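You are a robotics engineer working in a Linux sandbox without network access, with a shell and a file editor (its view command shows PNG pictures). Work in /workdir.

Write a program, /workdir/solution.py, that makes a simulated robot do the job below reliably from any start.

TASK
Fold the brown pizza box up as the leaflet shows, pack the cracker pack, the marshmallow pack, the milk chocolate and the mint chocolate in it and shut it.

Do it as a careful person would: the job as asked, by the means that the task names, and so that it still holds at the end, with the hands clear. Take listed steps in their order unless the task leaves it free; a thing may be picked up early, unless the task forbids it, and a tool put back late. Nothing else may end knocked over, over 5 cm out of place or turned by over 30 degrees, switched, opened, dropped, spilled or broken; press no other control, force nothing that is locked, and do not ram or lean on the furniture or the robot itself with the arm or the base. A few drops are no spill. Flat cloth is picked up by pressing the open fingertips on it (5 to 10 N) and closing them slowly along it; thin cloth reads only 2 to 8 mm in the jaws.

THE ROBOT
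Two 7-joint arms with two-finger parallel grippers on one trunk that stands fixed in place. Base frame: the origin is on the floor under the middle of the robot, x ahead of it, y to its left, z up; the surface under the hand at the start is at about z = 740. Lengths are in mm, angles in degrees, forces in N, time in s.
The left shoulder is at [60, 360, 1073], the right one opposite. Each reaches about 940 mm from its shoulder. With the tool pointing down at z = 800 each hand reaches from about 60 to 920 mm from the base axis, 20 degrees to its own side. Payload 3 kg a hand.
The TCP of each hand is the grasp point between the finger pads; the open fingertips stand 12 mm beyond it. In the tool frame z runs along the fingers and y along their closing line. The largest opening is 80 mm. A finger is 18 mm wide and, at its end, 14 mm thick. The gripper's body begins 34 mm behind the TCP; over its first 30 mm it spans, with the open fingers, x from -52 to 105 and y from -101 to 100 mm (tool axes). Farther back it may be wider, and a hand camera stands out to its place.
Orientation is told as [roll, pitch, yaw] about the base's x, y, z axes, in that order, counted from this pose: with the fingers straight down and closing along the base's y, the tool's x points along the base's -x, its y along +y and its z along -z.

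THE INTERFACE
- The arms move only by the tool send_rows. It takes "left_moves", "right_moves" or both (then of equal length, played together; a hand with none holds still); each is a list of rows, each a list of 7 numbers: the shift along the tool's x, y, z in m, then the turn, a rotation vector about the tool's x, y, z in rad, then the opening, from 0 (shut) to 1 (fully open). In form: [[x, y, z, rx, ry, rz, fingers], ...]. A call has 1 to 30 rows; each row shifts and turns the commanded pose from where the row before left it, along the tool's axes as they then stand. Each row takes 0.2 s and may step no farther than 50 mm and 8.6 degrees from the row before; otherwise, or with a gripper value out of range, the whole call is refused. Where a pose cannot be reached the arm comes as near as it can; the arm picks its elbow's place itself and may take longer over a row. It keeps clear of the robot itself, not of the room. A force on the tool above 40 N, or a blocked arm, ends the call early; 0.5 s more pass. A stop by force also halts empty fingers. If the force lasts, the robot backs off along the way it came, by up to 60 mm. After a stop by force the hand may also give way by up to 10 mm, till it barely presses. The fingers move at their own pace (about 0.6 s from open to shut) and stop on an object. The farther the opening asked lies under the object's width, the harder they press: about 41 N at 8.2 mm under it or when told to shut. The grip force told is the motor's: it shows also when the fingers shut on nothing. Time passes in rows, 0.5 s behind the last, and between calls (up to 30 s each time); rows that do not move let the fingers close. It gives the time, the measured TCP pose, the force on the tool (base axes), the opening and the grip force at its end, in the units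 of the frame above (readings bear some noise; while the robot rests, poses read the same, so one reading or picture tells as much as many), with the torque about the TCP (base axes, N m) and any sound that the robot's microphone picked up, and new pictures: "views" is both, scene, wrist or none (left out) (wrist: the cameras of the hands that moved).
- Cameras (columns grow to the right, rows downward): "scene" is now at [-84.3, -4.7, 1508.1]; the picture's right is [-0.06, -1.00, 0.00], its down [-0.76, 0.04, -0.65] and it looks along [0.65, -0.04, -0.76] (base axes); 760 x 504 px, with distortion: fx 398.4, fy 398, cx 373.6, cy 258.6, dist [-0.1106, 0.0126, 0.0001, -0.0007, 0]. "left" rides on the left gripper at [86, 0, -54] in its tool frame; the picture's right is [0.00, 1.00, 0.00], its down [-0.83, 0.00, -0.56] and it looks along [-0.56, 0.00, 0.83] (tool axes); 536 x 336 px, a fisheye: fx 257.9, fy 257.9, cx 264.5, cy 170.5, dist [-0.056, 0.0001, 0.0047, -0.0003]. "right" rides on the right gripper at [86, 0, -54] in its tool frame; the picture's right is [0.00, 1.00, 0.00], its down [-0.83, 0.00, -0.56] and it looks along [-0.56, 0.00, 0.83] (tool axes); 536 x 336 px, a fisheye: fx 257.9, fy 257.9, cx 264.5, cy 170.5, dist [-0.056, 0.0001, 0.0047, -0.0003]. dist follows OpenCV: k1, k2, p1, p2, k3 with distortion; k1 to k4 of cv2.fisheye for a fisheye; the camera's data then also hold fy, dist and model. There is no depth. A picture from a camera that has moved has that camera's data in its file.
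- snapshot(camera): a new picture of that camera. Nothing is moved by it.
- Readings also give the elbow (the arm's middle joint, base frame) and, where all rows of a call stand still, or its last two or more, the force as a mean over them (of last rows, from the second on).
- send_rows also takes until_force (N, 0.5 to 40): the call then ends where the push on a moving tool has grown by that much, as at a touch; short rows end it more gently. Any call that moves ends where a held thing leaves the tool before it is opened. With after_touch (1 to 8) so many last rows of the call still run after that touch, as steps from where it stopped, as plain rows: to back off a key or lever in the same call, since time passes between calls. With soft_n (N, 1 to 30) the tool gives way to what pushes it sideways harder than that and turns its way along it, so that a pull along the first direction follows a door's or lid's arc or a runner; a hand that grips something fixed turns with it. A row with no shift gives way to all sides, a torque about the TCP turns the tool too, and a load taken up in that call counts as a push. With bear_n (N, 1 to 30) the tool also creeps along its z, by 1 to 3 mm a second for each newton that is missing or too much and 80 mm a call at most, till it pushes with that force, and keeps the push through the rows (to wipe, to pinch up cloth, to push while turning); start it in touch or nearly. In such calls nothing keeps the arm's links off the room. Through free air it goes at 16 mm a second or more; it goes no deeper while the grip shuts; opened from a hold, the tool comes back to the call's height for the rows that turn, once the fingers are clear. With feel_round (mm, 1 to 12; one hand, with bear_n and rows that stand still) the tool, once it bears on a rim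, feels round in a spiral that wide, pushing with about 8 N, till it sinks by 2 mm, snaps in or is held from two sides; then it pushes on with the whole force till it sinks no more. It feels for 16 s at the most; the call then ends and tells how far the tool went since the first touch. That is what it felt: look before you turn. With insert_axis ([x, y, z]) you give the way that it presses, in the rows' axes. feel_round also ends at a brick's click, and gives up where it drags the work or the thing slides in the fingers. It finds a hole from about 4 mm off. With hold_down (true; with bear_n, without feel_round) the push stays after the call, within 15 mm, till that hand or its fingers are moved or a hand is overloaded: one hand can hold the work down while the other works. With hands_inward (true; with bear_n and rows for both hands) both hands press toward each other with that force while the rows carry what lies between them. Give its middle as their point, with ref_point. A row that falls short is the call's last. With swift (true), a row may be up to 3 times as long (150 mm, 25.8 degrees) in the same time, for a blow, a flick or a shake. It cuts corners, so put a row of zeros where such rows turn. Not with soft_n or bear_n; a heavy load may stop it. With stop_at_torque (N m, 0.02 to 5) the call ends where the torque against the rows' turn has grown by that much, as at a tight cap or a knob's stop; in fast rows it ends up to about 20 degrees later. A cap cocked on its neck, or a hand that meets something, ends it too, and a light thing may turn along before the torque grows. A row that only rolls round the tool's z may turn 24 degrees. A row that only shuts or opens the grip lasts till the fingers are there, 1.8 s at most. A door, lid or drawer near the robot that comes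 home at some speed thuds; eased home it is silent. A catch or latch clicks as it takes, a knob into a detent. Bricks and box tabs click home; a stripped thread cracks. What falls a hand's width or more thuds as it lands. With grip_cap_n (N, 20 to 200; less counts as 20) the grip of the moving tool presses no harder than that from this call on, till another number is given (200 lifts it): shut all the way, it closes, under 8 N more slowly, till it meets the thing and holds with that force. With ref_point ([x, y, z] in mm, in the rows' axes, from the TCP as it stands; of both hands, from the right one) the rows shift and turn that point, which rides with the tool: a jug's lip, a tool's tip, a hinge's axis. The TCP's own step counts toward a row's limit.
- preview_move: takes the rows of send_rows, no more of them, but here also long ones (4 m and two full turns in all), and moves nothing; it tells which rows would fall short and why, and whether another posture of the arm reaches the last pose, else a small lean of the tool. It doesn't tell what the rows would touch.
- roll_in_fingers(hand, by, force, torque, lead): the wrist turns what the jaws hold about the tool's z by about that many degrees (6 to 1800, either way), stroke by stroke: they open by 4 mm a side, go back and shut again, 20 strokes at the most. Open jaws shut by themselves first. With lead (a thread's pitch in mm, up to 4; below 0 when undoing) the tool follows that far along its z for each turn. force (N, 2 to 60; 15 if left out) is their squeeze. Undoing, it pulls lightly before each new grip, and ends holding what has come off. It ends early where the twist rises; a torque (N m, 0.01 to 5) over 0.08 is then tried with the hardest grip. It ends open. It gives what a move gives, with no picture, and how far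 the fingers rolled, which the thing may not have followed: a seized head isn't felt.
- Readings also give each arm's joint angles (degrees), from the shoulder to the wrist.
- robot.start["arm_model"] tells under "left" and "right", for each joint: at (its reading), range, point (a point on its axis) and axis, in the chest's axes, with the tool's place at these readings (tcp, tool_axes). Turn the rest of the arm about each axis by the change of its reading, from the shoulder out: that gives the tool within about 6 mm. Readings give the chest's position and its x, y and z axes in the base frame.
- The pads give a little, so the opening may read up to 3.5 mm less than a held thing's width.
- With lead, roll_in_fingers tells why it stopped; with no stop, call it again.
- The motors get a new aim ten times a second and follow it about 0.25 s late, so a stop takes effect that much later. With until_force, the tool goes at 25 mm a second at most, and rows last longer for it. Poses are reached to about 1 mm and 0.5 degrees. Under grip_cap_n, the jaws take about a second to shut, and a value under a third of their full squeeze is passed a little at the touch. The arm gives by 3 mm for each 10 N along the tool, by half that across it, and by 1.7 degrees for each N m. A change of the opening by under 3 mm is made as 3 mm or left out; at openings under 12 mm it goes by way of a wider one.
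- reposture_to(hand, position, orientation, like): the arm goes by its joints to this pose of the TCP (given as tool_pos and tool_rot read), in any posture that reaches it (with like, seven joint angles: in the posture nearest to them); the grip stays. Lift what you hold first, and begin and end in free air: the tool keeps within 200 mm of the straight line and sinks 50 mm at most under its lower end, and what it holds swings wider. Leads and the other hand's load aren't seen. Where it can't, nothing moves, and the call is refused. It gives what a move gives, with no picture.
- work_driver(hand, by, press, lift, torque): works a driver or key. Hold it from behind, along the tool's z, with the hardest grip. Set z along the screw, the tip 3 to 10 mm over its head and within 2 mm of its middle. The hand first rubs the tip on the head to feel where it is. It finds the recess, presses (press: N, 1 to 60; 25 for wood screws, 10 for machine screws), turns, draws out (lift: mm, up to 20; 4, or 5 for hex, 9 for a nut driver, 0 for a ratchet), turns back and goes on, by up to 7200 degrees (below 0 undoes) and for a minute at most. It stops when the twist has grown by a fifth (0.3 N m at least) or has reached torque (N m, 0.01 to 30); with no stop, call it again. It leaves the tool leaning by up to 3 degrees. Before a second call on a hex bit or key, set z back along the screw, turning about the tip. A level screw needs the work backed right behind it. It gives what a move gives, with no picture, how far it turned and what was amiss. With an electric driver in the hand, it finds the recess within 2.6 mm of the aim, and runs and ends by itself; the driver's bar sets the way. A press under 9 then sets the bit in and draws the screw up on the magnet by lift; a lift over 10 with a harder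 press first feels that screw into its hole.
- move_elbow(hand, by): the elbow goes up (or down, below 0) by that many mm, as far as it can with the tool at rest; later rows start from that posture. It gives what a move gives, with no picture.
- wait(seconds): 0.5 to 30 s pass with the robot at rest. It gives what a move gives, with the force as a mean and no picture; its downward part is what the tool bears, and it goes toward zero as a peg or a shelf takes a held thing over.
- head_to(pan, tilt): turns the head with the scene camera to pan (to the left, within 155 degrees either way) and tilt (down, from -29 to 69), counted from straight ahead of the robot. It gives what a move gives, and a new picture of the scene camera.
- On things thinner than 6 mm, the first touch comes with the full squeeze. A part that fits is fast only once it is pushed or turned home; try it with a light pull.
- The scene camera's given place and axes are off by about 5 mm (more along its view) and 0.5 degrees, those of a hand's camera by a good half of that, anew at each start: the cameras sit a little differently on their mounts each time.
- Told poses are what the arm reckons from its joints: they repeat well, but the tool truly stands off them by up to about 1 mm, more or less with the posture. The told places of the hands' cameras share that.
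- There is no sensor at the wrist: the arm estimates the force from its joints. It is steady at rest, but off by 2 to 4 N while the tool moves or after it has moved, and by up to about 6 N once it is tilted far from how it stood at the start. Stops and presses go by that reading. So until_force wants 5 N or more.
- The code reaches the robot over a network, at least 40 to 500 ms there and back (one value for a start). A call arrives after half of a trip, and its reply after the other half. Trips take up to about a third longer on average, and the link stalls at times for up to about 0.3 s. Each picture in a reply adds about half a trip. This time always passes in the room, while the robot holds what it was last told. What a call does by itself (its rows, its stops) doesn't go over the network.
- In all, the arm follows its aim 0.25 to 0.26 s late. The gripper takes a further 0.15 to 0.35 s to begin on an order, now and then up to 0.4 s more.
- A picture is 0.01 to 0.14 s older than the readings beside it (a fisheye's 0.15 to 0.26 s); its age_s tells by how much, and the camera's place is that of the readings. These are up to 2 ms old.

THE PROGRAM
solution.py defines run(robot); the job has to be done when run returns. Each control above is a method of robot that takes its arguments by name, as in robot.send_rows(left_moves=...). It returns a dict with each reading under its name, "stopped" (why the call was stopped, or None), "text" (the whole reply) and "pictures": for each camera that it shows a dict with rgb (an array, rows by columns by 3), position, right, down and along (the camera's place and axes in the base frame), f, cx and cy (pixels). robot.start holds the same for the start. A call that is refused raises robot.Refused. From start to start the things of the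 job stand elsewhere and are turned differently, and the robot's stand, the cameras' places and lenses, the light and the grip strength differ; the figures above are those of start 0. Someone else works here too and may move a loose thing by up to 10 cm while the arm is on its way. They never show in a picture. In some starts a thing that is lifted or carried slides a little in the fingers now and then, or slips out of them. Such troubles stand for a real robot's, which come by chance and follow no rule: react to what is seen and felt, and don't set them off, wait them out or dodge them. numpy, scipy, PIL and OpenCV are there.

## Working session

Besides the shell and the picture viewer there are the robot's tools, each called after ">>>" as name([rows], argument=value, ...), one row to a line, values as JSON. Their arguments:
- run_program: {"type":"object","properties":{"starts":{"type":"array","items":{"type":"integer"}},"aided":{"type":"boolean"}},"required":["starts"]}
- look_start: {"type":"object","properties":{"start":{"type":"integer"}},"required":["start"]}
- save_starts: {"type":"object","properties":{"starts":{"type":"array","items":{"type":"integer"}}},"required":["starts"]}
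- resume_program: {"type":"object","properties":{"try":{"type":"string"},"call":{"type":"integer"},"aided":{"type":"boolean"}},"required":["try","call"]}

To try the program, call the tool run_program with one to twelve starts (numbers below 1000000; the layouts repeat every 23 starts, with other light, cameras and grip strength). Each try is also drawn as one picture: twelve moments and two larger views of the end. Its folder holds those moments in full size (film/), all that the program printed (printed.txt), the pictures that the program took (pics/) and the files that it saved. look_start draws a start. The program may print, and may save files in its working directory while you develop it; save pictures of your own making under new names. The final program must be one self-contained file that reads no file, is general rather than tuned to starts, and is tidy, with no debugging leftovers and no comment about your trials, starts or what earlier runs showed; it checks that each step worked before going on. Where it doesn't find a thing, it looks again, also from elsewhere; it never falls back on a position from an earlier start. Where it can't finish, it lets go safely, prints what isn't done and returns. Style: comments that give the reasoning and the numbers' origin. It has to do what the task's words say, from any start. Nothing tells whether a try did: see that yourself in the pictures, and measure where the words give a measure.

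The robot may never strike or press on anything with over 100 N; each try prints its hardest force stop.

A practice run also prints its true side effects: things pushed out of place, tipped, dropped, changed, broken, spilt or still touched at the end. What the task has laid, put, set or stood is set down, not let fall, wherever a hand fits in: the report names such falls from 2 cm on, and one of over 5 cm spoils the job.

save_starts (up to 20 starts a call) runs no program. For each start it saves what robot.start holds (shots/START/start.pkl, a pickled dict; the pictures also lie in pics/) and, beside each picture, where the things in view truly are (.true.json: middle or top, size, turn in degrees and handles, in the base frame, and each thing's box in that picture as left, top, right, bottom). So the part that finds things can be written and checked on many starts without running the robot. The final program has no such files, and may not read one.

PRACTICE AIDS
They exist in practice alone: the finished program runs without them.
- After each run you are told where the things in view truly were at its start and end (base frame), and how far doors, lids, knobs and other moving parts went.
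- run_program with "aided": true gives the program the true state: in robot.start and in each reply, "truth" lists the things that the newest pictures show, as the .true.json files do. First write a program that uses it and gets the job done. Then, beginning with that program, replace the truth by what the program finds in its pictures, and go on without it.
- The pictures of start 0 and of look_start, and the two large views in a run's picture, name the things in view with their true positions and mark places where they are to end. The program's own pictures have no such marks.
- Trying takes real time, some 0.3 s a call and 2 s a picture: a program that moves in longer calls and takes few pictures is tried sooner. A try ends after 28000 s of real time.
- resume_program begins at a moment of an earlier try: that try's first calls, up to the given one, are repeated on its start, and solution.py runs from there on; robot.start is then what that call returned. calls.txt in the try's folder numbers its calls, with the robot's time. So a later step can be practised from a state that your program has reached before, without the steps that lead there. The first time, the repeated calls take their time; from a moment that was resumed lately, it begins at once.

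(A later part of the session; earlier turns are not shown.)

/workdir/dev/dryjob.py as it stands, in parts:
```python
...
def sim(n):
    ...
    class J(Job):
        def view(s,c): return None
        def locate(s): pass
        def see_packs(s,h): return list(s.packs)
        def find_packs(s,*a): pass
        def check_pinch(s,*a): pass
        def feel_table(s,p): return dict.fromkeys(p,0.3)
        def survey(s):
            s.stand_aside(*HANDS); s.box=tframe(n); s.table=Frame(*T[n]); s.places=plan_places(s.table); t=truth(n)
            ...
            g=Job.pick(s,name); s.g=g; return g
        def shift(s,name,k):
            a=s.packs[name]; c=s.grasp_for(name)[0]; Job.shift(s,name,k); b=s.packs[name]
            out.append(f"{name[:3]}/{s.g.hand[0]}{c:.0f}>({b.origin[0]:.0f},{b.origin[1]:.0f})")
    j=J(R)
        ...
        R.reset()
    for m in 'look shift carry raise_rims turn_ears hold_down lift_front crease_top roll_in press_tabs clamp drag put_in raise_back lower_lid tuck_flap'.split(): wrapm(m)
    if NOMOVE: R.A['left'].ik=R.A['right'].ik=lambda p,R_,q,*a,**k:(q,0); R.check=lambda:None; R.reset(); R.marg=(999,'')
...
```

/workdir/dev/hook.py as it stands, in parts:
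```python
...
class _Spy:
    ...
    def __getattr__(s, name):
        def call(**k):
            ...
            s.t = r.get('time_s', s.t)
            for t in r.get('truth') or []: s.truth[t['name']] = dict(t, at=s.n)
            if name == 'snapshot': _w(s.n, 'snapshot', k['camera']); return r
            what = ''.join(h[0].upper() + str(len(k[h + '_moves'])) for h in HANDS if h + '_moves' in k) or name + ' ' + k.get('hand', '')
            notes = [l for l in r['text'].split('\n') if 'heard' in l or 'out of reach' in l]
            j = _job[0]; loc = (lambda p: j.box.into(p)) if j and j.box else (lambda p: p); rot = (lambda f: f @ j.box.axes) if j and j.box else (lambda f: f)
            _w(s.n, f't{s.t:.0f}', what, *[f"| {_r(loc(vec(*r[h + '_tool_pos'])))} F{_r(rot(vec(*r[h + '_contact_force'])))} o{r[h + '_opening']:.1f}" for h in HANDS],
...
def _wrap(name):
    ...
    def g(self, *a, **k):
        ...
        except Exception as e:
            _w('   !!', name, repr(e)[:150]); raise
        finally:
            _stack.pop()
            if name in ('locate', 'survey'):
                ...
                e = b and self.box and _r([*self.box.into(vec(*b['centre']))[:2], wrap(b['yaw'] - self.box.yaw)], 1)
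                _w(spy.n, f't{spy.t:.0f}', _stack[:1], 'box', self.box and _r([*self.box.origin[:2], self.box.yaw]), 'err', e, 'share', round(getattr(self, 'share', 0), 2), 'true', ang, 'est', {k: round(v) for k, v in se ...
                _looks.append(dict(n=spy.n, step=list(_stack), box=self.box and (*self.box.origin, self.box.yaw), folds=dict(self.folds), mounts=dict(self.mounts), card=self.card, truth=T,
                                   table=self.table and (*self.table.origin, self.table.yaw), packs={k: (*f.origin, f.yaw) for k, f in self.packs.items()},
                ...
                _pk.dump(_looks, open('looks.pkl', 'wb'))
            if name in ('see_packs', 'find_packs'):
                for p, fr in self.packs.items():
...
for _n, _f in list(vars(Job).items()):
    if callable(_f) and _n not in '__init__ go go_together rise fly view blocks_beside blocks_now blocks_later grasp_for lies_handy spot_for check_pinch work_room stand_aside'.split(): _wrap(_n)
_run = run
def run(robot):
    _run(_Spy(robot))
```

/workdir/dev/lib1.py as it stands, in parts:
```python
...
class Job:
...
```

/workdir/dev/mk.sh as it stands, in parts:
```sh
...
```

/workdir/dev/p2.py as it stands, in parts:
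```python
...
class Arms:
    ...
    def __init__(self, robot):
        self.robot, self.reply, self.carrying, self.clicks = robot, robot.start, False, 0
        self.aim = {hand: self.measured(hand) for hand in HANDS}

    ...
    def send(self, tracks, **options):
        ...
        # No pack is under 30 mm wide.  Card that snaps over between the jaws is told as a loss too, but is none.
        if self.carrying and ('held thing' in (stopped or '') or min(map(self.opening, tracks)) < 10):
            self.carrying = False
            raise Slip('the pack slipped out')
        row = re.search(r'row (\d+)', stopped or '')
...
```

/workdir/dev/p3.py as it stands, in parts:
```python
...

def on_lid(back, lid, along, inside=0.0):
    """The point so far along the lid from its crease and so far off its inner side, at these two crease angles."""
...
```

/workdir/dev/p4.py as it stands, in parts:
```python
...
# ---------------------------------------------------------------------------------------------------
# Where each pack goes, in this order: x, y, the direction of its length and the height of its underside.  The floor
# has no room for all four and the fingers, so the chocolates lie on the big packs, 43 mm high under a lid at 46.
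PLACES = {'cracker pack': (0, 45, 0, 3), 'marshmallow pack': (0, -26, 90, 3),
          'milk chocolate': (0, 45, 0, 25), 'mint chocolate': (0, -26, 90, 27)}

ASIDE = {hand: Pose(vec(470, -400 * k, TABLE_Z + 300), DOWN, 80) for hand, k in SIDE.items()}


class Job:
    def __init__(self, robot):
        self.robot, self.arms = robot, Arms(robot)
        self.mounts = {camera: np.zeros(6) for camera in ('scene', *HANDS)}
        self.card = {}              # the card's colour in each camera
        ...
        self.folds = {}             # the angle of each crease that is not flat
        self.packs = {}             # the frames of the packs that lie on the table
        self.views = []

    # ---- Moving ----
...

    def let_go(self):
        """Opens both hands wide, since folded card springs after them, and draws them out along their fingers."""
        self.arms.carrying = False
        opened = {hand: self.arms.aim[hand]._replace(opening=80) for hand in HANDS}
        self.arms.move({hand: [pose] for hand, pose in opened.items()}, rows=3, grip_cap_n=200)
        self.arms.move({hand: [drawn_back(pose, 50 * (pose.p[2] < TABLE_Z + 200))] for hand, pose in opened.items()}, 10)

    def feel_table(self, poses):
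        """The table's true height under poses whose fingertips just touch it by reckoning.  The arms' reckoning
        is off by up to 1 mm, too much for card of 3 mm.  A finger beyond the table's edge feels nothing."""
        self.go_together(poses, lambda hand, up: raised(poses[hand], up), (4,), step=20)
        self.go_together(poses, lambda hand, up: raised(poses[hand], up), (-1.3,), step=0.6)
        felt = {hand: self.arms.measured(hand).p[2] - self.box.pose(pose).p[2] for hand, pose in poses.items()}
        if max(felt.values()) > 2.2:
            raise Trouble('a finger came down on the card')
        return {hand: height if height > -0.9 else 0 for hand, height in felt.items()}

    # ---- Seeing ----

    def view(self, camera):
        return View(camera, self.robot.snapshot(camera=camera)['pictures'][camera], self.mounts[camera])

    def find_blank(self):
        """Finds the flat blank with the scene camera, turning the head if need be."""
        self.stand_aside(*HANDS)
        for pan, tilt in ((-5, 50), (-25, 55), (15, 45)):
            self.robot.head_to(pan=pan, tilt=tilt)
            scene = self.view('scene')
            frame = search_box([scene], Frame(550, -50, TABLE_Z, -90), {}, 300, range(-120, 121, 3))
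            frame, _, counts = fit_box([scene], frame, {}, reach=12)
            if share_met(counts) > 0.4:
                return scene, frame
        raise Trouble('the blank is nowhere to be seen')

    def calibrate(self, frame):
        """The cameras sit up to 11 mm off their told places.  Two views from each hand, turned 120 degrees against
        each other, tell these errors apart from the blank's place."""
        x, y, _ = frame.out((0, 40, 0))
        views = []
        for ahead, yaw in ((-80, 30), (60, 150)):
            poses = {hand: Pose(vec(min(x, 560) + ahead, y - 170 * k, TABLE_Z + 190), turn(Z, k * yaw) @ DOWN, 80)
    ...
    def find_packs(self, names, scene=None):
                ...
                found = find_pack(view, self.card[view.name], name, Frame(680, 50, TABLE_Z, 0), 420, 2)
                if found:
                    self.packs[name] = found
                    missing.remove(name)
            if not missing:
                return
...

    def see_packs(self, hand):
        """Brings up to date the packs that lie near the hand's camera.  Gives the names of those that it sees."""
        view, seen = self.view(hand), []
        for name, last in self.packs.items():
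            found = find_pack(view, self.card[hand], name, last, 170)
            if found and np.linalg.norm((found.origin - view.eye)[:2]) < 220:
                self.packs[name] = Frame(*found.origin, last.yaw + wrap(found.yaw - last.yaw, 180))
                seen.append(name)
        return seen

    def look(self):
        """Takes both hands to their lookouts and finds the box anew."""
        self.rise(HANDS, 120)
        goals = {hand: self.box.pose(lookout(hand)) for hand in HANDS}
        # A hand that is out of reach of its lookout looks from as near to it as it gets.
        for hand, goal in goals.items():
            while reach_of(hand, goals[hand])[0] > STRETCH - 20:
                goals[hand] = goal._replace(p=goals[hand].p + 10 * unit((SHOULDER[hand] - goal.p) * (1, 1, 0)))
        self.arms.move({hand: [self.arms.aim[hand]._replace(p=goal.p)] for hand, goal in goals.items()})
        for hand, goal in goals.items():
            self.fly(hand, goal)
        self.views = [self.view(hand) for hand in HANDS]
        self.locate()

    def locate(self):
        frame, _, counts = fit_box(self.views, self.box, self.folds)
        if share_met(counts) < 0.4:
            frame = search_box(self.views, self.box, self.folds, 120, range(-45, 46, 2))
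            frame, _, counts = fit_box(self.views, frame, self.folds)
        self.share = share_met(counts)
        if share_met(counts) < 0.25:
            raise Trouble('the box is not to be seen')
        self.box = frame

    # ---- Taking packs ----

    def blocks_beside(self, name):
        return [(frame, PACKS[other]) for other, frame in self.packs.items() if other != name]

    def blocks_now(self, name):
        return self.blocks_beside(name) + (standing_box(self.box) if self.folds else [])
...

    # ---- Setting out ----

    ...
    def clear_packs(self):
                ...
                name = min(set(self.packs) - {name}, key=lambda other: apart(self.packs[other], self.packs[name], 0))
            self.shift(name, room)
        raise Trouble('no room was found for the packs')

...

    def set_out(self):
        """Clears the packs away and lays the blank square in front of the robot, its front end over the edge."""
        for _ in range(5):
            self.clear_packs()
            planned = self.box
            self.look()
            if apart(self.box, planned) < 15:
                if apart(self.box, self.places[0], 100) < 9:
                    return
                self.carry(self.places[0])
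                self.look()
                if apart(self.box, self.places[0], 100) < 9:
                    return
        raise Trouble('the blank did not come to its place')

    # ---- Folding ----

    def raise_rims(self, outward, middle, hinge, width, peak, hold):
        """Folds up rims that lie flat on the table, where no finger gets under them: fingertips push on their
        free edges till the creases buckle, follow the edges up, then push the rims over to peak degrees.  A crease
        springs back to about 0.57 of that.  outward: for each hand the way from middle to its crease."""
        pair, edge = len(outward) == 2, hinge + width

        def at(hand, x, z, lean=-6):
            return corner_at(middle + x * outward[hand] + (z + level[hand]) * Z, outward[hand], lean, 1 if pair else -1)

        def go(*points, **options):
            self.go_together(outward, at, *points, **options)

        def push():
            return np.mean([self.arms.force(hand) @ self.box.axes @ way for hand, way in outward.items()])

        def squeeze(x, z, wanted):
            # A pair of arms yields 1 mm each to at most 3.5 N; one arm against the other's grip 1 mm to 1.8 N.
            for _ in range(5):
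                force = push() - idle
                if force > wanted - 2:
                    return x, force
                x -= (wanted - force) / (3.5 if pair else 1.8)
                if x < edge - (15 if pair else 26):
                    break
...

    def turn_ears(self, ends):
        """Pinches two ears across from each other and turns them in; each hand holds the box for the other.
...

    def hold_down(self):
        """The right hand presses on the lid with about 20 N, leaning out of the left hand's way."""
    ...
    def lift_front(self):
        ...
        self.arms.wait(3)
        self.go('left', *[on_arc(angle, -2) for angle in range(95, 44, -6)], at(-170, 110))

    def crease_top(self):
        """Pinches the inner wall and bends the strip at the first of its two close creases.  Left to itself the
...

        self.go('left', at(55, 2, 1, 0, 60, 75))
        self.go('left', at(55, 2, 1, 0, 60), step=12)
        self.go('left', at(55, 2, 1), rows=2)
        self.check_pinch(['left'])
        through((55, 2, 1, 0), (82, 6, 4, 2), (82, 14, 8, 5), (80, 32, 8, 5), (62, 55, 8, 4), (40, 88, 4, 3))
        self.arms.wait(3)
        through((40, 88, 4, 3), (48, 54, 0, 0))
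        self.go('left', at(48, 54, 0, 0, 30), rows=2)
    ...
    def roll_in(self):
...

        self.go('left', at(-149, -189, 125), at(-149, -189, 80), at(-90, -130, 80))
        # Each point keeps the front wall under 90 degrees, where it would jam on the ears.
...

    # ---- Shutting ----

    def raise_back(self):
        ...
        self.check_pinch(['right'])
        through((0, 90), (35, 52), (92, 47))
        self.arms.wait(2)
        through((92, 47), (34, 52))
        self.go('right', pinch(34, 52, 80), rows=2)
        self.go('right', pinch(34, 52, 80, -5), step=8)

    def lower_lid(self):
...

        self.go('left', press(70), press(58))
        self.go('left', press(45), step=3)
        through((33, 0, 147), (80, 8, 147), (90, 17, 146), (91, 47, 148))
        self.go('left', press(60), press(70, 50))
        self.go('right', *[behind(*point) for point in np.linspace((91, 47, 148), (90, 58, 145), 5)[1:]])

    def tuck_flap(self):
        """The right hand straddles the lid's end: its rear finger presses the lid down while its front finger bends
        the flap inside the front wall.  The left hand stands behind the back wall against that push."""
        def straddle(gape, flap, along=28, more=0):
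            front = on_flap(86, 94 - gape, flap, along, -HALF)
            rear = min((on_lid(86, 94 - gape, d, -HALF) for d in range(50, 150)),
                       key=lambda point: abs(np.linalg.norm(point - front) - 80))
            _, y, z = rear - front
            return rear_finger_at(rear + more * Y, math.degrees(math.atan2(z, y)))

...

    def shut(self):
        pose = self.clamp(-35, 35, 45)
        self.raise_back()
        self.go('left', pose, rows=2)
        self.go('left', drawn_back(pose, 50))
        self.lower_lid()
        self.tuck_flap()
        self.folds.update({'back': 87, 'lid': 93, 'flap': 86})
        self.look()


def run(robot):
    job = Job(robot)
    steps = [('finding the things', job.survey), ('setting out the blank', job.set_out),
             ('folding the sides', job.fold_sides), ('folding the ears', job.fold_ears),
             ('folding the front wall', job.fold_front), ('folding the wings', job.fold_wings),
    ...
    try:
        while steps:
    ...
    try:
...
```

```bash
cd /workdir/dev && python3 - <<'EOF'
def sub(path, a, b):
    s = open(path).read()
    assert s.count(a) == 1, (path, a[:60], s.count(a))
    open(path, 'w').write(s.replace(a, b))
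def between(path, a, b, new):
    s = open(path).read()
    i = s.index(a); j = s.index(b, i) if b else len(s)
    open(path, 'w').write(s[:i] + new + s[j:])

sub('p2.py', "        self.robot, self.reply, self.carrying, self.clicks = robot, robot.start, False, 0\n",
    "        self.robot, self.reply, self.clicks = robot, robot.start, 0\n        self.carrying = None            # the hand that holds a pack\n")
sub('p2.py', """        if self.carrying and ('held thing' in (stopped or '') or min(map(self.opening, tracks)) < 10):
            self.carrying = False
""", """        if self.carrying and ('held thing' in (stopped or '') or self.opening(self.carrying) < 10):
            self.carrying = None
""")

sub('p3.py', "def on_lid(back, lid, along, inside=0.0):", '''class Rims:
    """The two sides, the two wings or the flap, and the poses of the fingers that fold them.  The creases lie hinge
    away from the point middle.  Each is bent to peak degrees for hold seconds, and springs back to 0.57 of that."""

    def __init__(self, names, middle, hinge, width, peak, hold, enough):
        self.names, self.middle, self.hinge, self.width = names, middle, hinge, width
        self.peak, self.hold, self.enough = peak, hold, enough
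        self.pair, self.edge, self.foot = len(names) == 2, hinge + width, (hinge + HALF, 8, 0)
        self.outward = {hand: PANELS[name][3] for hand, name in names.items()}
        self.level = dict.fromkeys(names, 0)

    def finger(self, hand, x, z, lean=-6):
        way = self.outward[hand]
        return corner_at(self.middle + x * way + (z + self.level[hand]) * Z, way, lean, 1 if self.pair else -1)

    def behind(self, angle):
        """x, z and lean for a finger behind a rim at this angle.  Up to the upright its side pushes the rim's edge,
        11.5 mm above its tip; beyond that its corner pushes the rim's face."""
        along = self.width - (angle >= 90) * np.interp(angle, (90, 140), (11.5, 7.5))
        x, z = self.hinge + along * cos(angle) + HALF * sin(angle), HALF + along * sin(angle) - HALF * cos(angle)
        if angle < 90:
            return x, max(z - 11.5, 1), 0
        return x, z, min(0.4 * (angle - 90), 20) if self.pair else -3


def on_lid(back, lid, along, inside=0.0):''')

between('p4.py', "# Where each pack goes", "class Job:", '''# Where each pack goes, in this order: x, y, the direction of its length and the height of its underside.  The floor
# has no room for all four and the fingers, so the chocolates lie on the big packs, 43 mm high under a lid at 46.
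# Then its bounds, which keep it clear of the wings (x = 73), the flap (y = -72), the ears and the other packs.
Place = namedtuple('Place', 'x y yaw level half_width front back')
PLACES = {'cracker pack': Place(0, 45, 0, 3, 70, 13.5, 78), 'marshmallow pack': Place(0, -26, 90, 3, 38, -69, 18),
          'milk chocolate': Place(0, 45, 0, 25, 70, 13.5, 78), 'mint chocolate': Place(0, -26, 90, 27, 70, -69, 78)}
OVER_WALLS = 64                     # the walls are 50 mm high, and a pack may sag in the jaws

ASIDE = {hand: Pose(vec(470, -400 * k, TABLE_Z + 300), DOWN, 80) for hand, k in SIDE.items()}


''')
sub('p4.py', """        self.packs = {}             # the frames of the packs that lie on the table
        self.views = []
""", """        self.packs = {}             # the frame under each pack
        self.packed = set()
        self.views = []

    def insist(self, act, has_worked, goes=3):
        \"\"\"Repeats a step till it is seen to have worked.  Each go starts from what the last look showed.\"\"\"
        for _ in range(goes):
            try:
                act()
            except Trouble as trouble:
                print(f'Letting go, since {trouble}.')
                self.let_go()
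            if has_worked():
                return
        raise Trouble(f'it did not work in {goes} goes')
""")
between('p4.py', "    def let_go(self):", "    # ---- Seeing ----", '''    def let_go(self):
        """Sets down a pack, opens both hands wide, since folded card springs after them, and draws them out."""
        hand, self.arms.carrying = self.arms.carrying, None
        if hand:
            self.arms.lower(hand, raised(self.arms.aim[hand], TABLE_Z + 18 - self.arms.aim[hand].p[2]), 10)
        opened = {hand: self.arms.aim[hand]._replace(opening=80) for hand in HANDS}
        self.arms.move({hand: [pose] for hand, pose in opened.items()}, rows=3, grip_cap_n=200)
        self.arms.move({hand: [drawn_back(pose, 50 * (pose.p[2] < TABLE_Z + 200))] for hand, pose in opened.items()}, 10)

    def feel_table(self, poses):
        """How much higher to aim poses whose fingertips touch the table by reckoning, so that they truly do.  The
        reckoning is off by up to 1.7 mm and a stretched arm stays 2 mm above its aim: too much for card of 3 mm."""
        def heights():
            return {hand: self.arms.measured(hand).p[2] - self.box.pose(pose).p[2] for hand, pose in poses.items()}

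        self.go_together(poses, lambda hand, up: raised(poses[hand], up), (4.5,), step=20)
        lag = {hand: height - 4.5 for hand, height in heights().items()}
        self.go_together(poses, lambda hand, up: raised(poses[hand], up - lag[hand]), (-1.3,), step=0.7)
        if max(heights().values()) > 2.5:
            raise Trouble('a finger came down on the card')
        # A finger beyond the table's edge feels nothing.
        return {hand: max(height, -0.5) - lag[hand] for hand, height in heights().items()}

    def check_pinch(self, hands, thickness=3):
        if any(abs(self.arms.opening(hand) - thickness) > 1 + thickness / 4 for hand in hands):
            raise Trouble('the jaws do not hold the card')

    def clamp(self, pose, thickness=9.5):
        """The left hand takes a wall; the finished front wall has three layers."""
        self.go('left', drawn_back(pose, 90), drawn_back(pose, 60))
        self.go('left', pose, step=15)
        self.go('left', pose._replace(opening=0), rows=2)
        self.check_pinch(['left'], thickness)

    def drag(self, pose, goal):
        self.arms.move({'left': [frame.pose(pose._replace(opening=0)) for frame in between_frames(self.box, goal, 10)[1:]]})
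        self.box = goal

    def keep_place(self, place, anyway=False):
        """Brings the box back if it has got far from the place where the arms reach it."""
        if anyway or apart(self.box, place, 100) > 35:
            if self.angle('left side') > 70:
                pose = hand_at((-FLOOR_X, 0, 20), -Z, -Y, 34)
                self.clamp(pose, 3)
                self.drag(pose, place)
                self.go('left', pose, rows=2)
            elif max(map(self.angle, PANELS)) < 10:
                self.carry(place)
            self.look()

''')
sub('p4.py', """                if found:
                    self.packs[name] = found
                    missing.remove(name)
""", """                if found:
                    self.packs[name] = Frame(*found.origin[:2], top_at(found.origin, self.supports()), found.yaw)
                    missing.remove(name)
""")
between('p4.py', "    def see_packs(self, hand):", "    # ---- Setting out ----", '''    def see_packs(self, hand):
        """Brings up to date the loose packs near the hand's camera.  Gives the names of those that it sees.
        One picture does not tell a pack's height, so it is taken to lie on whatever is under it."""
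        view, supports, seen = self.view(hand), self.supports(), []
        levels = sorted({TABLE_Z} | {frame.origin[2] + size[2] for frame, size in supports})
        for name in self.packs.keys() - self.packed:
            last = self.packs[name]
            for level in levels:
                found = find_pack(view, self.card[hand], name, Frame(*last.origin[:2], level, last.yaw), 170)
                if found and np.linalg.norm((found.origin - view.eye)[:2]) < 220 and top_at(found.origin, supports) == level:
                    self.packs[name] = Frame(*found.origin, last.yaw + wrap(found.yaw - last.yaw, 180))
                    seen.append(name)
                    break
        return seen

    def look(self, hands=HANDS, others=()):
        """Takes the hands to their lookouts and finds the box anew."""
        self.stand_aside(*set(HANDS) - set(hands))
        self.rise(hands, 120)
        goals = {hand: self.box.pose(lookout(hand)) for hand in hands}
        # A hand that is out of reach of its lookout looks from as near to it as it gets.
        for hand, goal in goals.items():
            while reach_of(hand, goals[hand])[0] > STRETCH - 20:
                goals[hand] = goal._replace(p=goals[hand].p + 10 * unit((SHOULDER[hand] - goal.p) * (1, 1, 0)))
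        self.arms.move({hand: [goal._replace(R=self.arms.aim[hand].R)] for hand, goal in goals.items()})
        for hand, goal in goals.items():
            self.fly(hand, goal)
        self.views = [self.view(hand) for hand in hands]
        self.locate(others)

    def locate(self, others):
        """Fits the box to the views, with its creases as reckoned or, where that fits better, as in one of the others.
        The right model meets over half of the marks, a wrong one about a fifth."""
        def share(fit):
            return share_met(fit[2])

        states = [{**self.folds, **state} for state in ({}, *others)]
        fits = [fit_box(self.views, self.box, folds) for folds in states]
        if max(map(share, fits)) < 0.4:
            fits += [fit_box(self.views, search_box(self.views, self.box, folds, 120, range(-45, 46, 2)), folds)
                     for folds in states]
        if max(map(share, fits)) < 0.25:
            raise Trouble('the box is not to be seen')
        self.box, self.folds, _ = max(fits, key=share)

    def angle(self, name):
        return self.folds.get(name, 0)

    def measure(self, name, unclear=None):
        """A crease's angle in the last views.  Where they do not show it, it is taken as unclear, or as reckoned."""
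        angle, quality = measure_fold(self.views, self.box, self.folds, name, range(0, 112, 3))
        if quality > 0.25:
            self.box, self.folds, _ = fit_box(self.views, self.box, {**self.folds, name: angle}, [name], reach=3)
        elif unclear is not None:
            self.folds[name] = unclear
        return self.angle(name)

    # ---- Taking packs ----

    def supports(self):
        """What a pack may lie on besides the table: the floor and the lid of the folded box, and what is packed."""
        card = [block(self.box, FLOOR_X, -FLOOR_Y, FLAP_Y, 2 * HALF)] if self.folds else []
        return card + [(self.packs[name], PACKS[name]) for name in self.packed]

    def blocks_beside(self, name):
        return [(frame, PACKS[other]) for other, frame in self.packs.items() if other != name]

    def blocks_now(self, name):
        if not self.folds:
            return self.blocks_beside(name)
        inside = top_at(self.packs[name].origin, self.supports()) > TABLE_Z
        return self.blocks_beside(name) + (walls_around if inside else standing_box)(self.box)

    def blocks_later(self, name):
        """What will be in the hand's way when the packs go in."""
        return self.blocks_beside(name) + standing_box(self.box if self.folds else self.places[2])

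    def grasp_for(self, name):
        return best_grasp(name, self.packs[name], self.blocks_now(name))

    def lies_handy(self, name):
        grasp = best_grasp(name, self.packs[name], self.blocks_later(name))[1]
        return grasp and grasp.plain

    def spot_for(self, name, grasp, keep_off):
        return free_spot(name, self.packs[name], grasp, self.table, keep_off, self.blocks_now(name), self.blocks_later(name))

    def held_frame(self, grasp):
        """The frame under a pack that is in this grasp."""
        aim = self.arms.aim[grasp.hand]
        axes = aim.R @ grasp.pose.R.T
        return Frame(*aim.p - axes @ grasp.pose.p, math.degrees(math.atan2(axes[1, 0], axes[0, 0])))

    def pick(self, name):
        """Looks at the pack from above its grasp, takes it and checks the jaws.  Gives the grasp."""
        for _ in range(8):
            grasp, before = self.grasp_for(name)[1], self.packs[name]
            if not grasp:
                raise Trouble('there is no way to take the ' + name)
            hand, above = grasp.hand, raised(before.pose(grasp.pose), 85)
            self.stand_aside(*set(HANDS) - {hand})
            if apart(self.held_frame(grasp), before, 100) > 100 or abs(self.arms.aim[hand].p[2] - above.p[2]) > 10:
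                self.fly(hand, raised(above, 70), elbow_out=False)
            self.arms.move({hand: [above]}, 20)
            if name not in self.see_packs(hand):
                self.find_packs([name])
            elif apart(before, self.packs[name], 40) < 8:       # else the grasp is chosen anew
                pose = self.packs[name].pose(grasp.pose)
                self.arms.move({hand: [raised(pose, 32)]}, 15)
                if self.arms.lower(hand, pose, 12):
                    self.arms.move({hand: [pose._replace(opening=0)]}, grip_cap_n=20)
                    # The pads give by up to 3.5 mm.  Jaws that stay 6 mm wider have met a corner.
                    if grasp.width - 5 < self.arms.opening(hand) < max(pose.opening - 12, grasp.width + 6):
                        self.arms.carrying = hand
                        return grasp
                    self.arms.move({hand: [pose]}, rows=2)
        raise Trouble(f'the {name} could not be taken')

    def lay_aside(self, name, grasp, keep_off):
        """Lays the pack where it is out of the way and easy to take, lifting it no more than its way needs."""
        start = self.packs[name] = self.held_frame(grasp)
        goal, others = self.spot_for(name, grasp, keep_off)[1], self.blocks_now(name)
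        way, held = between_frames(start, goal, 25), grasp.pose._replace(opening=0)
        low = np.concatenate([frame.out(np.vstack([footprint(name), hand_points(grasp.pose)])) for frame in way[1:-1] or way])
        up = next((up for up in (6, 31) if clearance(low + up * Z, others).min() > 3), OVER_WALLS)
        self.arms.move({grasp.hand: [raised(start.pose(held), up)]}, 8)
        self.arms.move({grasp.hand: [raised(frame.pose(held), up) for frame in way[1:]]})
        self.arms.move({grasp.hand: [raised(goal.pose(held), 6)]}, 10)
        self.arms.lower(grasp.hand, raised(goal.pose(held), 0.3), 10)

    def lay_in(self, name, grasp):
        """Brings the pack down to its place in the box.  Says whether it got there, or sat up on an edge."""
        place, held = PLACES[name], grasp.pose._replace(opening=0)
        # A pack is the same either way round; the hand goes in with its camera to the left or the front.
        goal = self.box.moved(place.x, place.y, place.yaw).pose(held._replace(R=DOWN))
        self.arms.move({'left': [self.arms.aim['left']._replace(p=vec(*self.arms.aim['left'].p[:2], goal.p[2] + OVER_WALLS))]}, 12)
        self.arms.move({'left': [raised(goal, OVER_WALLS)]}, 25)
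        self.arms.lower('left', raised(goal, place.level), 10)
        return self.arms.aim['left'].p[2] - goal.p[2] < place.level + 9

    def move_pack(self, name, keep_off, into_box=False):
        """Takes a pack, lays it in the box or, where that cannot be done, aside, and sees where it has come to lie."""
        grasp = self.pick(name)
        try:
            if not (into_box and grasp.plain and self.lay_in(name, grasp)):
                self.lay_aside(name, grasp, keep_off)
        except Slip:
            print(f'The {name} slipped out.')
        hand, self.packs[name], self.arms.carrying = grasp.hand, self.held_frame(grasp), None
        opened = self.arms.aim[hand]._replace(opening=min(80, max(grasp.width, self.arms.opening(hand)) + 7))
        self.arms.move({hand: [opened]}, rows=3)
        self.arms.move({hand: [raised(opened, 45)]}, 12)
        self.arms.move({hand: [raised(opened, 85)._replace(opening=80)]}, grip_cap_n=200)
        if name not in self.see_packs(hand):
            self.find_packs([name])

''')
sub('p4.py', "            self.shift(name, room)\n", "            self.move_pack(name, room)\n")
between('p4.py', "    def set_out(self):", "    def turn_ears(self, ends):", '''    def set_out(self):
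        """Clears the packs away and lays the blank square in front of the robot, its front end over the edge."""
        def act():
            self.clear_packs()
            planned = self.box
            self.look()
            if apart(self.box, planned) < 15:       # else other packs may now be in its way
                self.carry(self.places[0])

        def has_worked():
            self.look()
            return apart(self.box, self.places[0], 100) < 9

        self.insist(act, has_worked, 5)

    # ---- Folding ----

    def buckle(self, rims, hands):
        """No finger gets under a rim that lies flat.  So fingertips push on the free edges till the creases buckle,
        and follow the edges up to 55 degrees.  From there the rims spring back to 27."""
        both = len(hands) == 2

        def go(*points, **options):
            self.go_together(hands, rims.finger, *points, **options)

        def push():
            return np.mean([self.arms.force(hand) @ self.box.axes @ rims.outward[hand] for hand in hands])

        def squeeze(x, z, wanted):
            # Two arms yield 1 mm each to at most 3.5 N; one arm against the other's hold 1 mm to 1.8 N.
            for _ in range(5):
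                force = push() - idle
                if force > wanted - 2:
                    return x, force
                x -= (wanted - force) / (3.5 if both else 1.8)
                if x < rims.edge - (15 if both else 26):
                    break
                go((x, z), step=0.8)
            if push() - idle < wanted - 7:
                raise Trouble('the fingers missed the edge')
            return x, push() - idle

        def on_arc(angle, share=1):
            """Aims so far past the edge that the arms' give (3.3 N a mm upward) leaves a push along the rim, which
            keeps the finger from slipping, and one across it, which bends the crease."""
            along = share * np.interp(angle, (first, 30), (force, 17))
            across = share * np.interp(angle, (first, 20), (force * sin(first), 4.5))
            return (rims.hinge + rims.width * cos(angle) - (along * cos(angle) + across * sin(angle)) / stiffness,
                    0.6 + rims.width * sin(angle) - (along * sin(angle) - across * cos(angle)) / 3.3)

        go((rims.edge + 3.5, 0.5), step=1.5)
        idle = push()
        x, _ = squeeze(rims.edge + 0.5, 0.5, 9)
        go((x, 8), step=1.5)                        # this lifts the edges, which gives the push a lever
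        x, force = squeeze(x, 8, 24)                # the creases give at about 19 N
        first = math.degrees(math.asin(7.4 / rims.width))
        stiffness = force / (rims.hinge + rims.width * cos(first) - x)
        go(*map(on_arc, [*np.arange(first + 2, 35, 2), *np.arange(36, 56, 2.5)]))
        # The pads grip the edges, so they leave by the way they came, lest they drag the rims down.
        go(*[on_arc(angle, (angle - 32) / 22) for angle in (50, 46, 42, 38, 35, 32)])
        go((rims.hinge + (rims.width + 8) * cos(32), (rims.width + 8) * sin(32)), step=3)
        go((rims.edge + 6, 22), step=6)

    def push_over(self, rims, hand, start):
        def go(*points, **options):
            self.go_together([hand], rims.finger, *points, **options)

        go(*map(rims.behind, [*np.arange(start, rims.peak - 1, 4), rims.peak]))
        self.arms.wait(rims.hold)                   # a crease takes more set while it is held
        go(*map(rims.behind, np.arange(rims.peak - 2, 88 if rims.pair else 40, -8)))
        if rims.pair:
            go((rims.foot[0], *rims.behind(90)[1:]), rims.foot, step=5)
        self.folds[rims.names[hand]] = 0.56 * rims.peak

    def raise_rims(self, rims):
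        """Folds up those of the rims that do not stand yet.  Pushed over together, the light blank would slide toward
        the weaker crease.  So one finger stands still as a stop: against a low rim, or at the foot of a finished one."""
        def near(hand, more, out=0):
            x, z, lean = rims.behind(angles[hand] + more)
            return rims.finger(hand, max(x, out), z, lean)

        angles = {hand: self.angle(name) for hand, name in rims.names.items()}
        to_do = sorted((hand for hand in angles if angles[hand] < rims.enough), key=lambda hand: -angles[hand])
        rims.level = dict.fromkeys(angles, 0)
        self.go_together(angles, rims.finger, (rims.edge + 4.5, 60))
        rims.level = self.feel_table({hand: rims.finger(hand, rims.edge + 4.5, 0) for hand in angles})
        for hand in angles.keys() - to_do:
            self.go_together([hand], rims.finger, (rims.edge, 8, 0), rims.foot, step=5)
        if angles[to_do[0]] < 10:
            self.buckle(rims, to_do)
            angles.update(dict.fromkeys(to_do, 27))
        self.go_together(to_do, near, (-5, rims.edge + 6), (-5,), step=5)
        self.go_together(to_do, near, (3,), step=2)
        for hand in to_do:
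            if angles[hand] >= 10:
                self.push_over(rims, hand, angles[hand] + 7)
        self.go_together(angles, rims.finger, (rims.edge + 4.5, 12, 0), step=6)
        self.go_together(angles, rims.finger, (rims.edge + 4.5, 90, 0))

    def rims_stand(self, rims):
        # The lookouts see a rim at about 60 degrees edge on, and then cannot make it out.
        self.look()
        return min([self.measure(name, unclear=60) for name in rims.names.values()]) >= rims.enough

    def fold_pair(self, part, *figures):
        def act():
            self.keep_place(self.places[0])
            self.raise_rims(rims)

        rims = Rims({hand: f'{hand} {part}' for hand in HANDS}, *figures)
        self.insist(act, lambda: self.rims_stand(rims), 4)

    def fold_sides(self):
        # At 142 degrees the ears meet the flat front and back walls.  The front wall later draws the sides upright.
        self.fold_pair('side', SIDE_Y * Y, FLOOR_X, WALL, 146, 10, 70)

    def fold_wings(self):
        # They have to rest near the upright to go inside the sides by themselves.
        self.fold_pair('wing', WING_Y * Y, LID_X, RIM, 160, 3, 80)

''')
between('p4.py', "    def turn_ears(self, ends):", "    def hold_down(self):", '''    def turn_ears(self, ears):
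        """Pinches two ears across from each other and turns them in; each hand holds the box for the other."""
        def at(hand, angle, opening, z=31):
            way = vec(-SIDE[hand] * sin(angle), ends[hand] * cos(angle), 0)
            return hand_at(vec(SIDE[hand] * FLOOR_X, ends[hand] * 81, z) + 42 * way, -Z, -way, opening)

        def as_found(hand, *rest):
            return at(hand, found[hand], *rest)

        def clear(hand, x, y):
            return hand_at((SIDE[hand] * x, ends[hand] * y, 90), -Z, SIDE[hand] * X, 34)

        ends = {hand: PANELS[name][3][1] for hand, name in ears.items()}        # -1 in front, 1 at the back
        found = {hand: min(self.angle(name), 90) for hand, name in ears.items()}
        self.keep_place(self.places[0])
        self.go_together(HANDS, clear, (135, 75))
        self.go_together(HANDS, as_found, (34, 80))
        self.go_together(HANDS, as_found, (34,), step=12)
        self.go_together(HANDS, as_found, (0,), rows=2)
        self.check_pinch(HANDS)
        for hand in HANDS:
            self.go(hand, *[at(hand, angle, 0) for angle in np.linspace(found[hand], 148, 20)])
            self.check_pinch([hand])
            self.folds[ears[hand]] = 86
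        self.arms.wait(3)
        self.go_together(HANDS, at, *[(angle, 0) for angle in range(140, 99, -8)])
        self.go_together(HANDS, at, (100, 26), rows=2)
        self.go_together(HANDS, at, (100, 26, 85))
        self.go_together(HANDS, clear, (125, 75))

    def fold_ears(self):
        def has_worked():
            self.look()
            return min([self.measure(name) for name in ears.values()]) > 70

        for left, right in (('front', 'back'), ('back', 'front')):
            ears = {'left': f'left {left} ear', 'right': f'right {right} ear'}
            self.insist(lambda: self.turn_ears(ears), has_worked)

''')
sub('p4.py', """        self.go('left', *[on_arc(angle, -2) for angle in range(95, 44, -6)], at(-170, 110))
""", """        self.go('left', *[on_arc(angle, -2) for angle in range(95, 44, -6)], at(-170, 110))
        self.folds['front'] = 55
""")
sub('p4.py', """        self.go('left', at(55, 2, 1, 0, 60, 75))
        self.go('left', at(55, 2, 1, 0, 60), step=12)
        self.go('left', at(55, 2, 1), rows=2)
        self.check_pinch(['left'])
        through((55, 2, 1, 0), (82, 6, 4, 2), (82, 14, 8, 5), (80, 32, 8, 5), (62, 55, 8, 4), (40, 88, 4, 3))
        self.arms.wait(3)
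""", """        found = self.angle('front'), 2, 1, 0
        self.go('left', at(*found, 60, 75))
        self.go('left', at(*found, 60), step=12)
        self.go('left', at(*found), rows=2)
        self.check_pinch(['left'])
        through(found, (82, 6, 4, 2), (82, 14, 8, 5), (80, 32, 8, 5), (62, 55, 8, 4), (40, 88, 4, 3))
        self.folds.update(front=66, top=58)
        self.arms.wait(3)
""")
between('p4.py', "        self.go('left', at(-149, -189, 125)", "    # ---- Shutting ----", '''        def through(*points):
            for point in points:
                self.go('left', at(*point), step=3, rows=4)

        self.go('left', at(-149, -189, 125), at(-149, -189, 80), at(-90, -130, 80))
        # Each point keeps the front wall under 90 degrees, where it would jam on the ears.
        through((-78, -118, 74), (-62, -104, 58), (-50, -96, 50), (-44, -90, 43), (-44, -89, 34))
        self.rise(['right'], 110)                   # from here on the jaws hold the wall against themselves
        through((-48, -88, 27), (-56, -88, 18), (-57, -90, 18, 8), (-57, -90, 10, 8), (-66, -89, 10, 8), (-72, -89, 10, 8),
                (-77, -88, 10, 8), (-82, -83, 10, 8), (-77, -88, 10, 4), (-75, -90, 10, 4), (-72, -93, 10))
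        self.folds.update({'front': 90, 'top': 86, 'inner': 94, 'left side': 89, 'right side': 89,
                           'left front ear': 90, 'right front ear': 90})
        self.go('left', at(-45, -120, 12), rows=2)
        self.go('left', at(-25, -105, 100))

    def press_tabs(self):
        """Presses the wall's top down with about 25 N, in the middle and if need be over each tab, till both have
        clicked into their slots."""
        for x in (0, -43, 43):
            if self.arms.clicks < 2:
                pose = hand_at((x, -80.5, 0), -Z, -X)
                self.go('left', raised(pose, 100), raised(pose, 56))
                self.go('left', raised(pose, 42), step=2)
                self.go('left', raised(pose, 100))

    def end_overhangs(self):
        """Whether the fingers can get down at the strip's end while its crease lies on the table."""
        end = self.box.out([(x, TIP_Y + 7, 0) for x in (-FINGER_Y, FINGER_Y)])
        return on_table(self.table, end).max() < -6 and on_table(self.table, self.box.out(-FLOOR_Y * Y)) > 8

    def fold_front(self):
        def act():
            if self.angle('inner') < 80:
                self.keep_place(self.places[0], anyway=self.angle('front') < 30 and not self.end_overhangs())
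                self.hold_down()
                if self.angle('front') < 30:
                    self.lift_front()
                if self.angle('top') < 30:
                    self.crease_top()
                self.roll_in()
            self.press_tabs()

        def has_worked():
            self.look()
            if self.angle('inner') < 80:
                self.measure('front')
            elif self.measure('inner', unclear=50) < 80:        # it has sprung out again
                self.folds.update(front=66, top=58, inner=50)
                self.arms.clicks = 0
            return self.angle('inner') >= 80 and self.arms.clicks >= 2

        self.insist(act, has_worked, 4)

    def fold_flap(self):
        """The flap gets only half a crease: the lid has no catch but the flap's spring against the front wall.
        The left hand holds the box against the push, and draws it to where the right hand reaches."""
        def act():
            self.go('right', corner_at(vec(60, 230, 200), X))
            self.clamp(pose)
            if self.angle('flap') < flap.enough:
                self.drag(pose, self.places[1])
                self.go('right', corner_at(vec(0, 300, 130), Y, -6, -1))
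                self.raise_rims(flap)
                self.go('right', corner_at(vec(100, 220, 180), Y, -6, -1))
            self.drag(pose, self.places[2])
            self.go('left', pose, rows=2)

        flap, pose = Rims({'right': 'flap'}, 0 * Y, FLAP_Y, RIM, 94, 2, 36), front_clamp()
        self.insist(act, lambda: self.rims_stand(flap))

    # ---- Packing ----

    def lies_packed(self, name):
        self.look(['left'])
        place = PLACES[name]
        x, y, z = self.box.into(self.packs[name].out(footprint(name))).T
        return abs(x).max() < place.half_width and place.front < y.min() and y.max() < place.back and z.max() < place.level + 3

    def pack(self):
        for name in PLACES:
            self.insist(lambda: self.move_pack(name, standing_box(self.box), True), lambda: self.lies_packed(name), 8)
            self.packed.add(name)

''')
sub('p4.py', """        through((0, 90), (35, 52), (92, 47))
        self.arms.wait(2)
""", """        through((0, 90), (35, 52), (92, 47))
        self.check_pinch(['right'])
        self.folds.update(back=35, lid=5)
        self.arms.wait(2)
""")
between('p4.py', "        self.go('left', press(70), press(58))", "    def tuck_flap(self):", '''        self.go('left', press(70), press(58))
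        self.go('left', press(45), step=3)
        if self.angle('lid') < 25:
            keys = (33, 0, 147), (80, 8, 147), (90, 17, 146)
        else:                                       # it has been over before
            keys = (self.angle('back'), self.angle('lid') - 5, 147), (75, 40, 146)
        if self.arms.aim['right'].p[2] > TABLE_Z + 200:
            self.go('right', raised(behind(*keys[0]), 90))
            self.go('right', behind(*keys[0]), step=12)
        through(*keys, (91, 47, 148))
        self.folds.update(SPRUNG)
        self.go('left', press(60), press(70, 50))
        self.go('right', *[behind(*point) for point in np.linspace((91, 47, 148), (90, 58, 145), 5)[1:]])

''')
between('p4.py', "    def shut(self):", None, '''    def shut(self):
        def act():
            self.keep_place(self.places[2])
            if self.angle('back') < 20:
                pose = front_clamp(-35, 35, 45)
                self.clamp(pose)
                self.raise_back()
                self.go('left', pose, rows=2)
                self.go('left', drawn_back(pose, 50))
            if self.angle('back') + self.angle('lid') < 150:
                self.lower_lid()
            self.tuck_flap()
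            self.folds.update(SHUT)

        def has_worked():
            self.look(others=[SPRUNG])
            return self.angle('back') + self.measure('lid') > 176

        self.look()
        self.insist(act, has_worked)


def run(robot):
    job = Job(robot)
    steps = [('finding the things', job.survey), ('setting out the blank', job.set_out),
             ('folding the sides', job.fold_sides), ('folding the ears', job.fold_ears),
             ('folding the front wall', job.fold_front), ('folding the wings', job.fold_wings),
             ('folding the flap', job.fold_flap), ('packing', job.pack), ('shutting the lid', job.shut)]
    try:
        while steps:
            steps[0][1]()
            del steps[0]
        print('The box is folded, packed and shut.')
    except Exception as trouble:                    # whatever went wrong, the hands have to let go
        print(f'Stopped at {steps[0][0]}: {trouble}.  Not done: {", ".join(name for name, _ in steps)}.')
    try:
        job.let_go()
        job.stand_aside(*HANDS)
    except (Trouble, robot.Refused) as trouble:
        print(f'The hands could not be drawn back: {trouble}.')
''')
sub('p4.py', "ASIDE = {hand", """SHUT = {'back': 87, 'lid': 93, 'flap': 86}
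SPRUNG = {'back': 50, 'lid': 50, 'flap': 55}        # a lid whose flap has not caught
ASIDE = {hand""")
sub('p4.py', "a pack may sag in the jaws\n\n", "a pack may sag in the jaws\n")

# ---- hook
s = open('hook.py').read()
s = s.replace("'share', round(getattr(self, 'share', 0), 2)", "'share', sorted(set(_shares))[::-1][:3]")
s = s.replace("                _looks.append(", "                _shares.clear()\n                _looks.append(")
s = s.replace("work_room stand_aside'", "work_room stand_aside insist angle supports held_frame end_overhangs'")
s = s.replace("_run = run\n", """_shares, _sm, _mf = [], share_met, measure_fold
def share_met(*a):
    v = _sm(*a); _shares.append(round(float(v), 2)); return v
def measure_fold(*a):
    r = _mf(*a); _w('      measured', a[3], r[0], 'q', round(float(r[1]), 2)); return r
_run = run
""")
s = s.replace("""            for t in r.get('truth') or []: s.truth[t['name']] = dict(t, at=s.n)
            if name == 'snap""", """            for t in r.get('truth') or []:
                o = s.truth.get(t['name'])
                if o and t['name'] in (*PACKS, 'brown pizza box') and np.linalg.norm(vec(*t['centre']) - o['centre']) > 8: _w('      MOVED', t['name'], _r(o['centre']), _r(t['centre']), 'since', o['at'], 'tilt', t.get('tilt'))
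                s.truth[t['name']] = dict(t, at=s.n)
            if name == 'snap""")
s = s.replace("            _w('   !!', name, repr(e)[:150]); raise", "            _w('   !!', name, repr(e)[:150])\n            if not isinstance(e, Trouble) and len(_stack) == 1: import traceback; _w(traceback.format_exc()[-900:], show=True)\n            raise")
s = s.replace("""            if name in ('see_packs', 'find_packs'):""", """            if name == 'measure': _w('      ->', a[0], round(self.angle(a[0])))
            if name in ('see_packs', 'find_packs'):""")
open('hook.py', 'w').write(s)

s = open('dryjob.py').read()
s = s.replace("def locate(s): pass", "def locate(s,o): pass\n        def measure(s,n,unclear=None): return s.angle(n)")
s = s.replace("def see_packs(s,h): return list(s.packs)", "def see_packs(s,h):\n            for k,f in s.packs.items():\n                if k not in s.packed: s.packs[k]=Frame(*f.origin[:2],top_at(f.origin,s.supports()),f.yaw)\n            return list(s.packs)\n        def press_tabs(s): s.arms.clicks=0; Job.press_tabs(s); s.arms.clicks=2")
s = s.replace("""        def shift(s,name,k):
            a=s.packs[name]; c=s.grasp_for(name)[0]; Job.shift(s,name,k); b=s.packs[name]
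            out.append""", """        def move_pack(s,name,k,into=False):
            a=s.packs[name]; c=s.grasp_for(name)[0]; Job.move_pack(s,name,k,into); b=s.packs[name]
            if b.origin[2]<741: out.append""")
s = s.replace("'look shift carry", "'look move_pack carry").replace("drag put_in raise_back", "drag raise_back")
open('dryjob.py', 'w').write(s)
EOF
./mk.sh hook.py && cd .. && time python3 dev/dryjob.py 0 6 21 2>&1 | tail -20
```

```text
1777 ../solution.py
0 t728 mar/l0>(604,174) min/l0>(692,238) cra/l1>(812,222) [turn_ears g15 e0 23l4] [turn_ears g15 e0 17r4] [clamp g157 e0 2l6] [raise_back g73 e0 2l6] [>lower_lid g172 e0 2l6] [lower_lid g73 e4 0l6]
6 t730 mil/l0>(532,174) min/l0>(764,118) mar/l0>(588,278) [turn_ears g15 e0 24l4] [turn_ears g15 e0 17r4] [clamp g157 e0 0l6] [raise_back g73 e0 0l6] [>lower_lid g172 e0 0l6] [lower_lid g73 e7 0l6]
21 t765 mar/l1>(780,102) cra/r8>(756,198) mil/r1>(724,-10) mil/l0>(820,286) [turn_ears g15 e0 39l4] [turn_ears g15 e0 18r4] [lower_lid g73 e0 1l6] [tuck_flap g82 e257 0l6] [look g150 e348 0l6]
real	0m46.319s
user	0m45.475s
sys	0m0.938s
```

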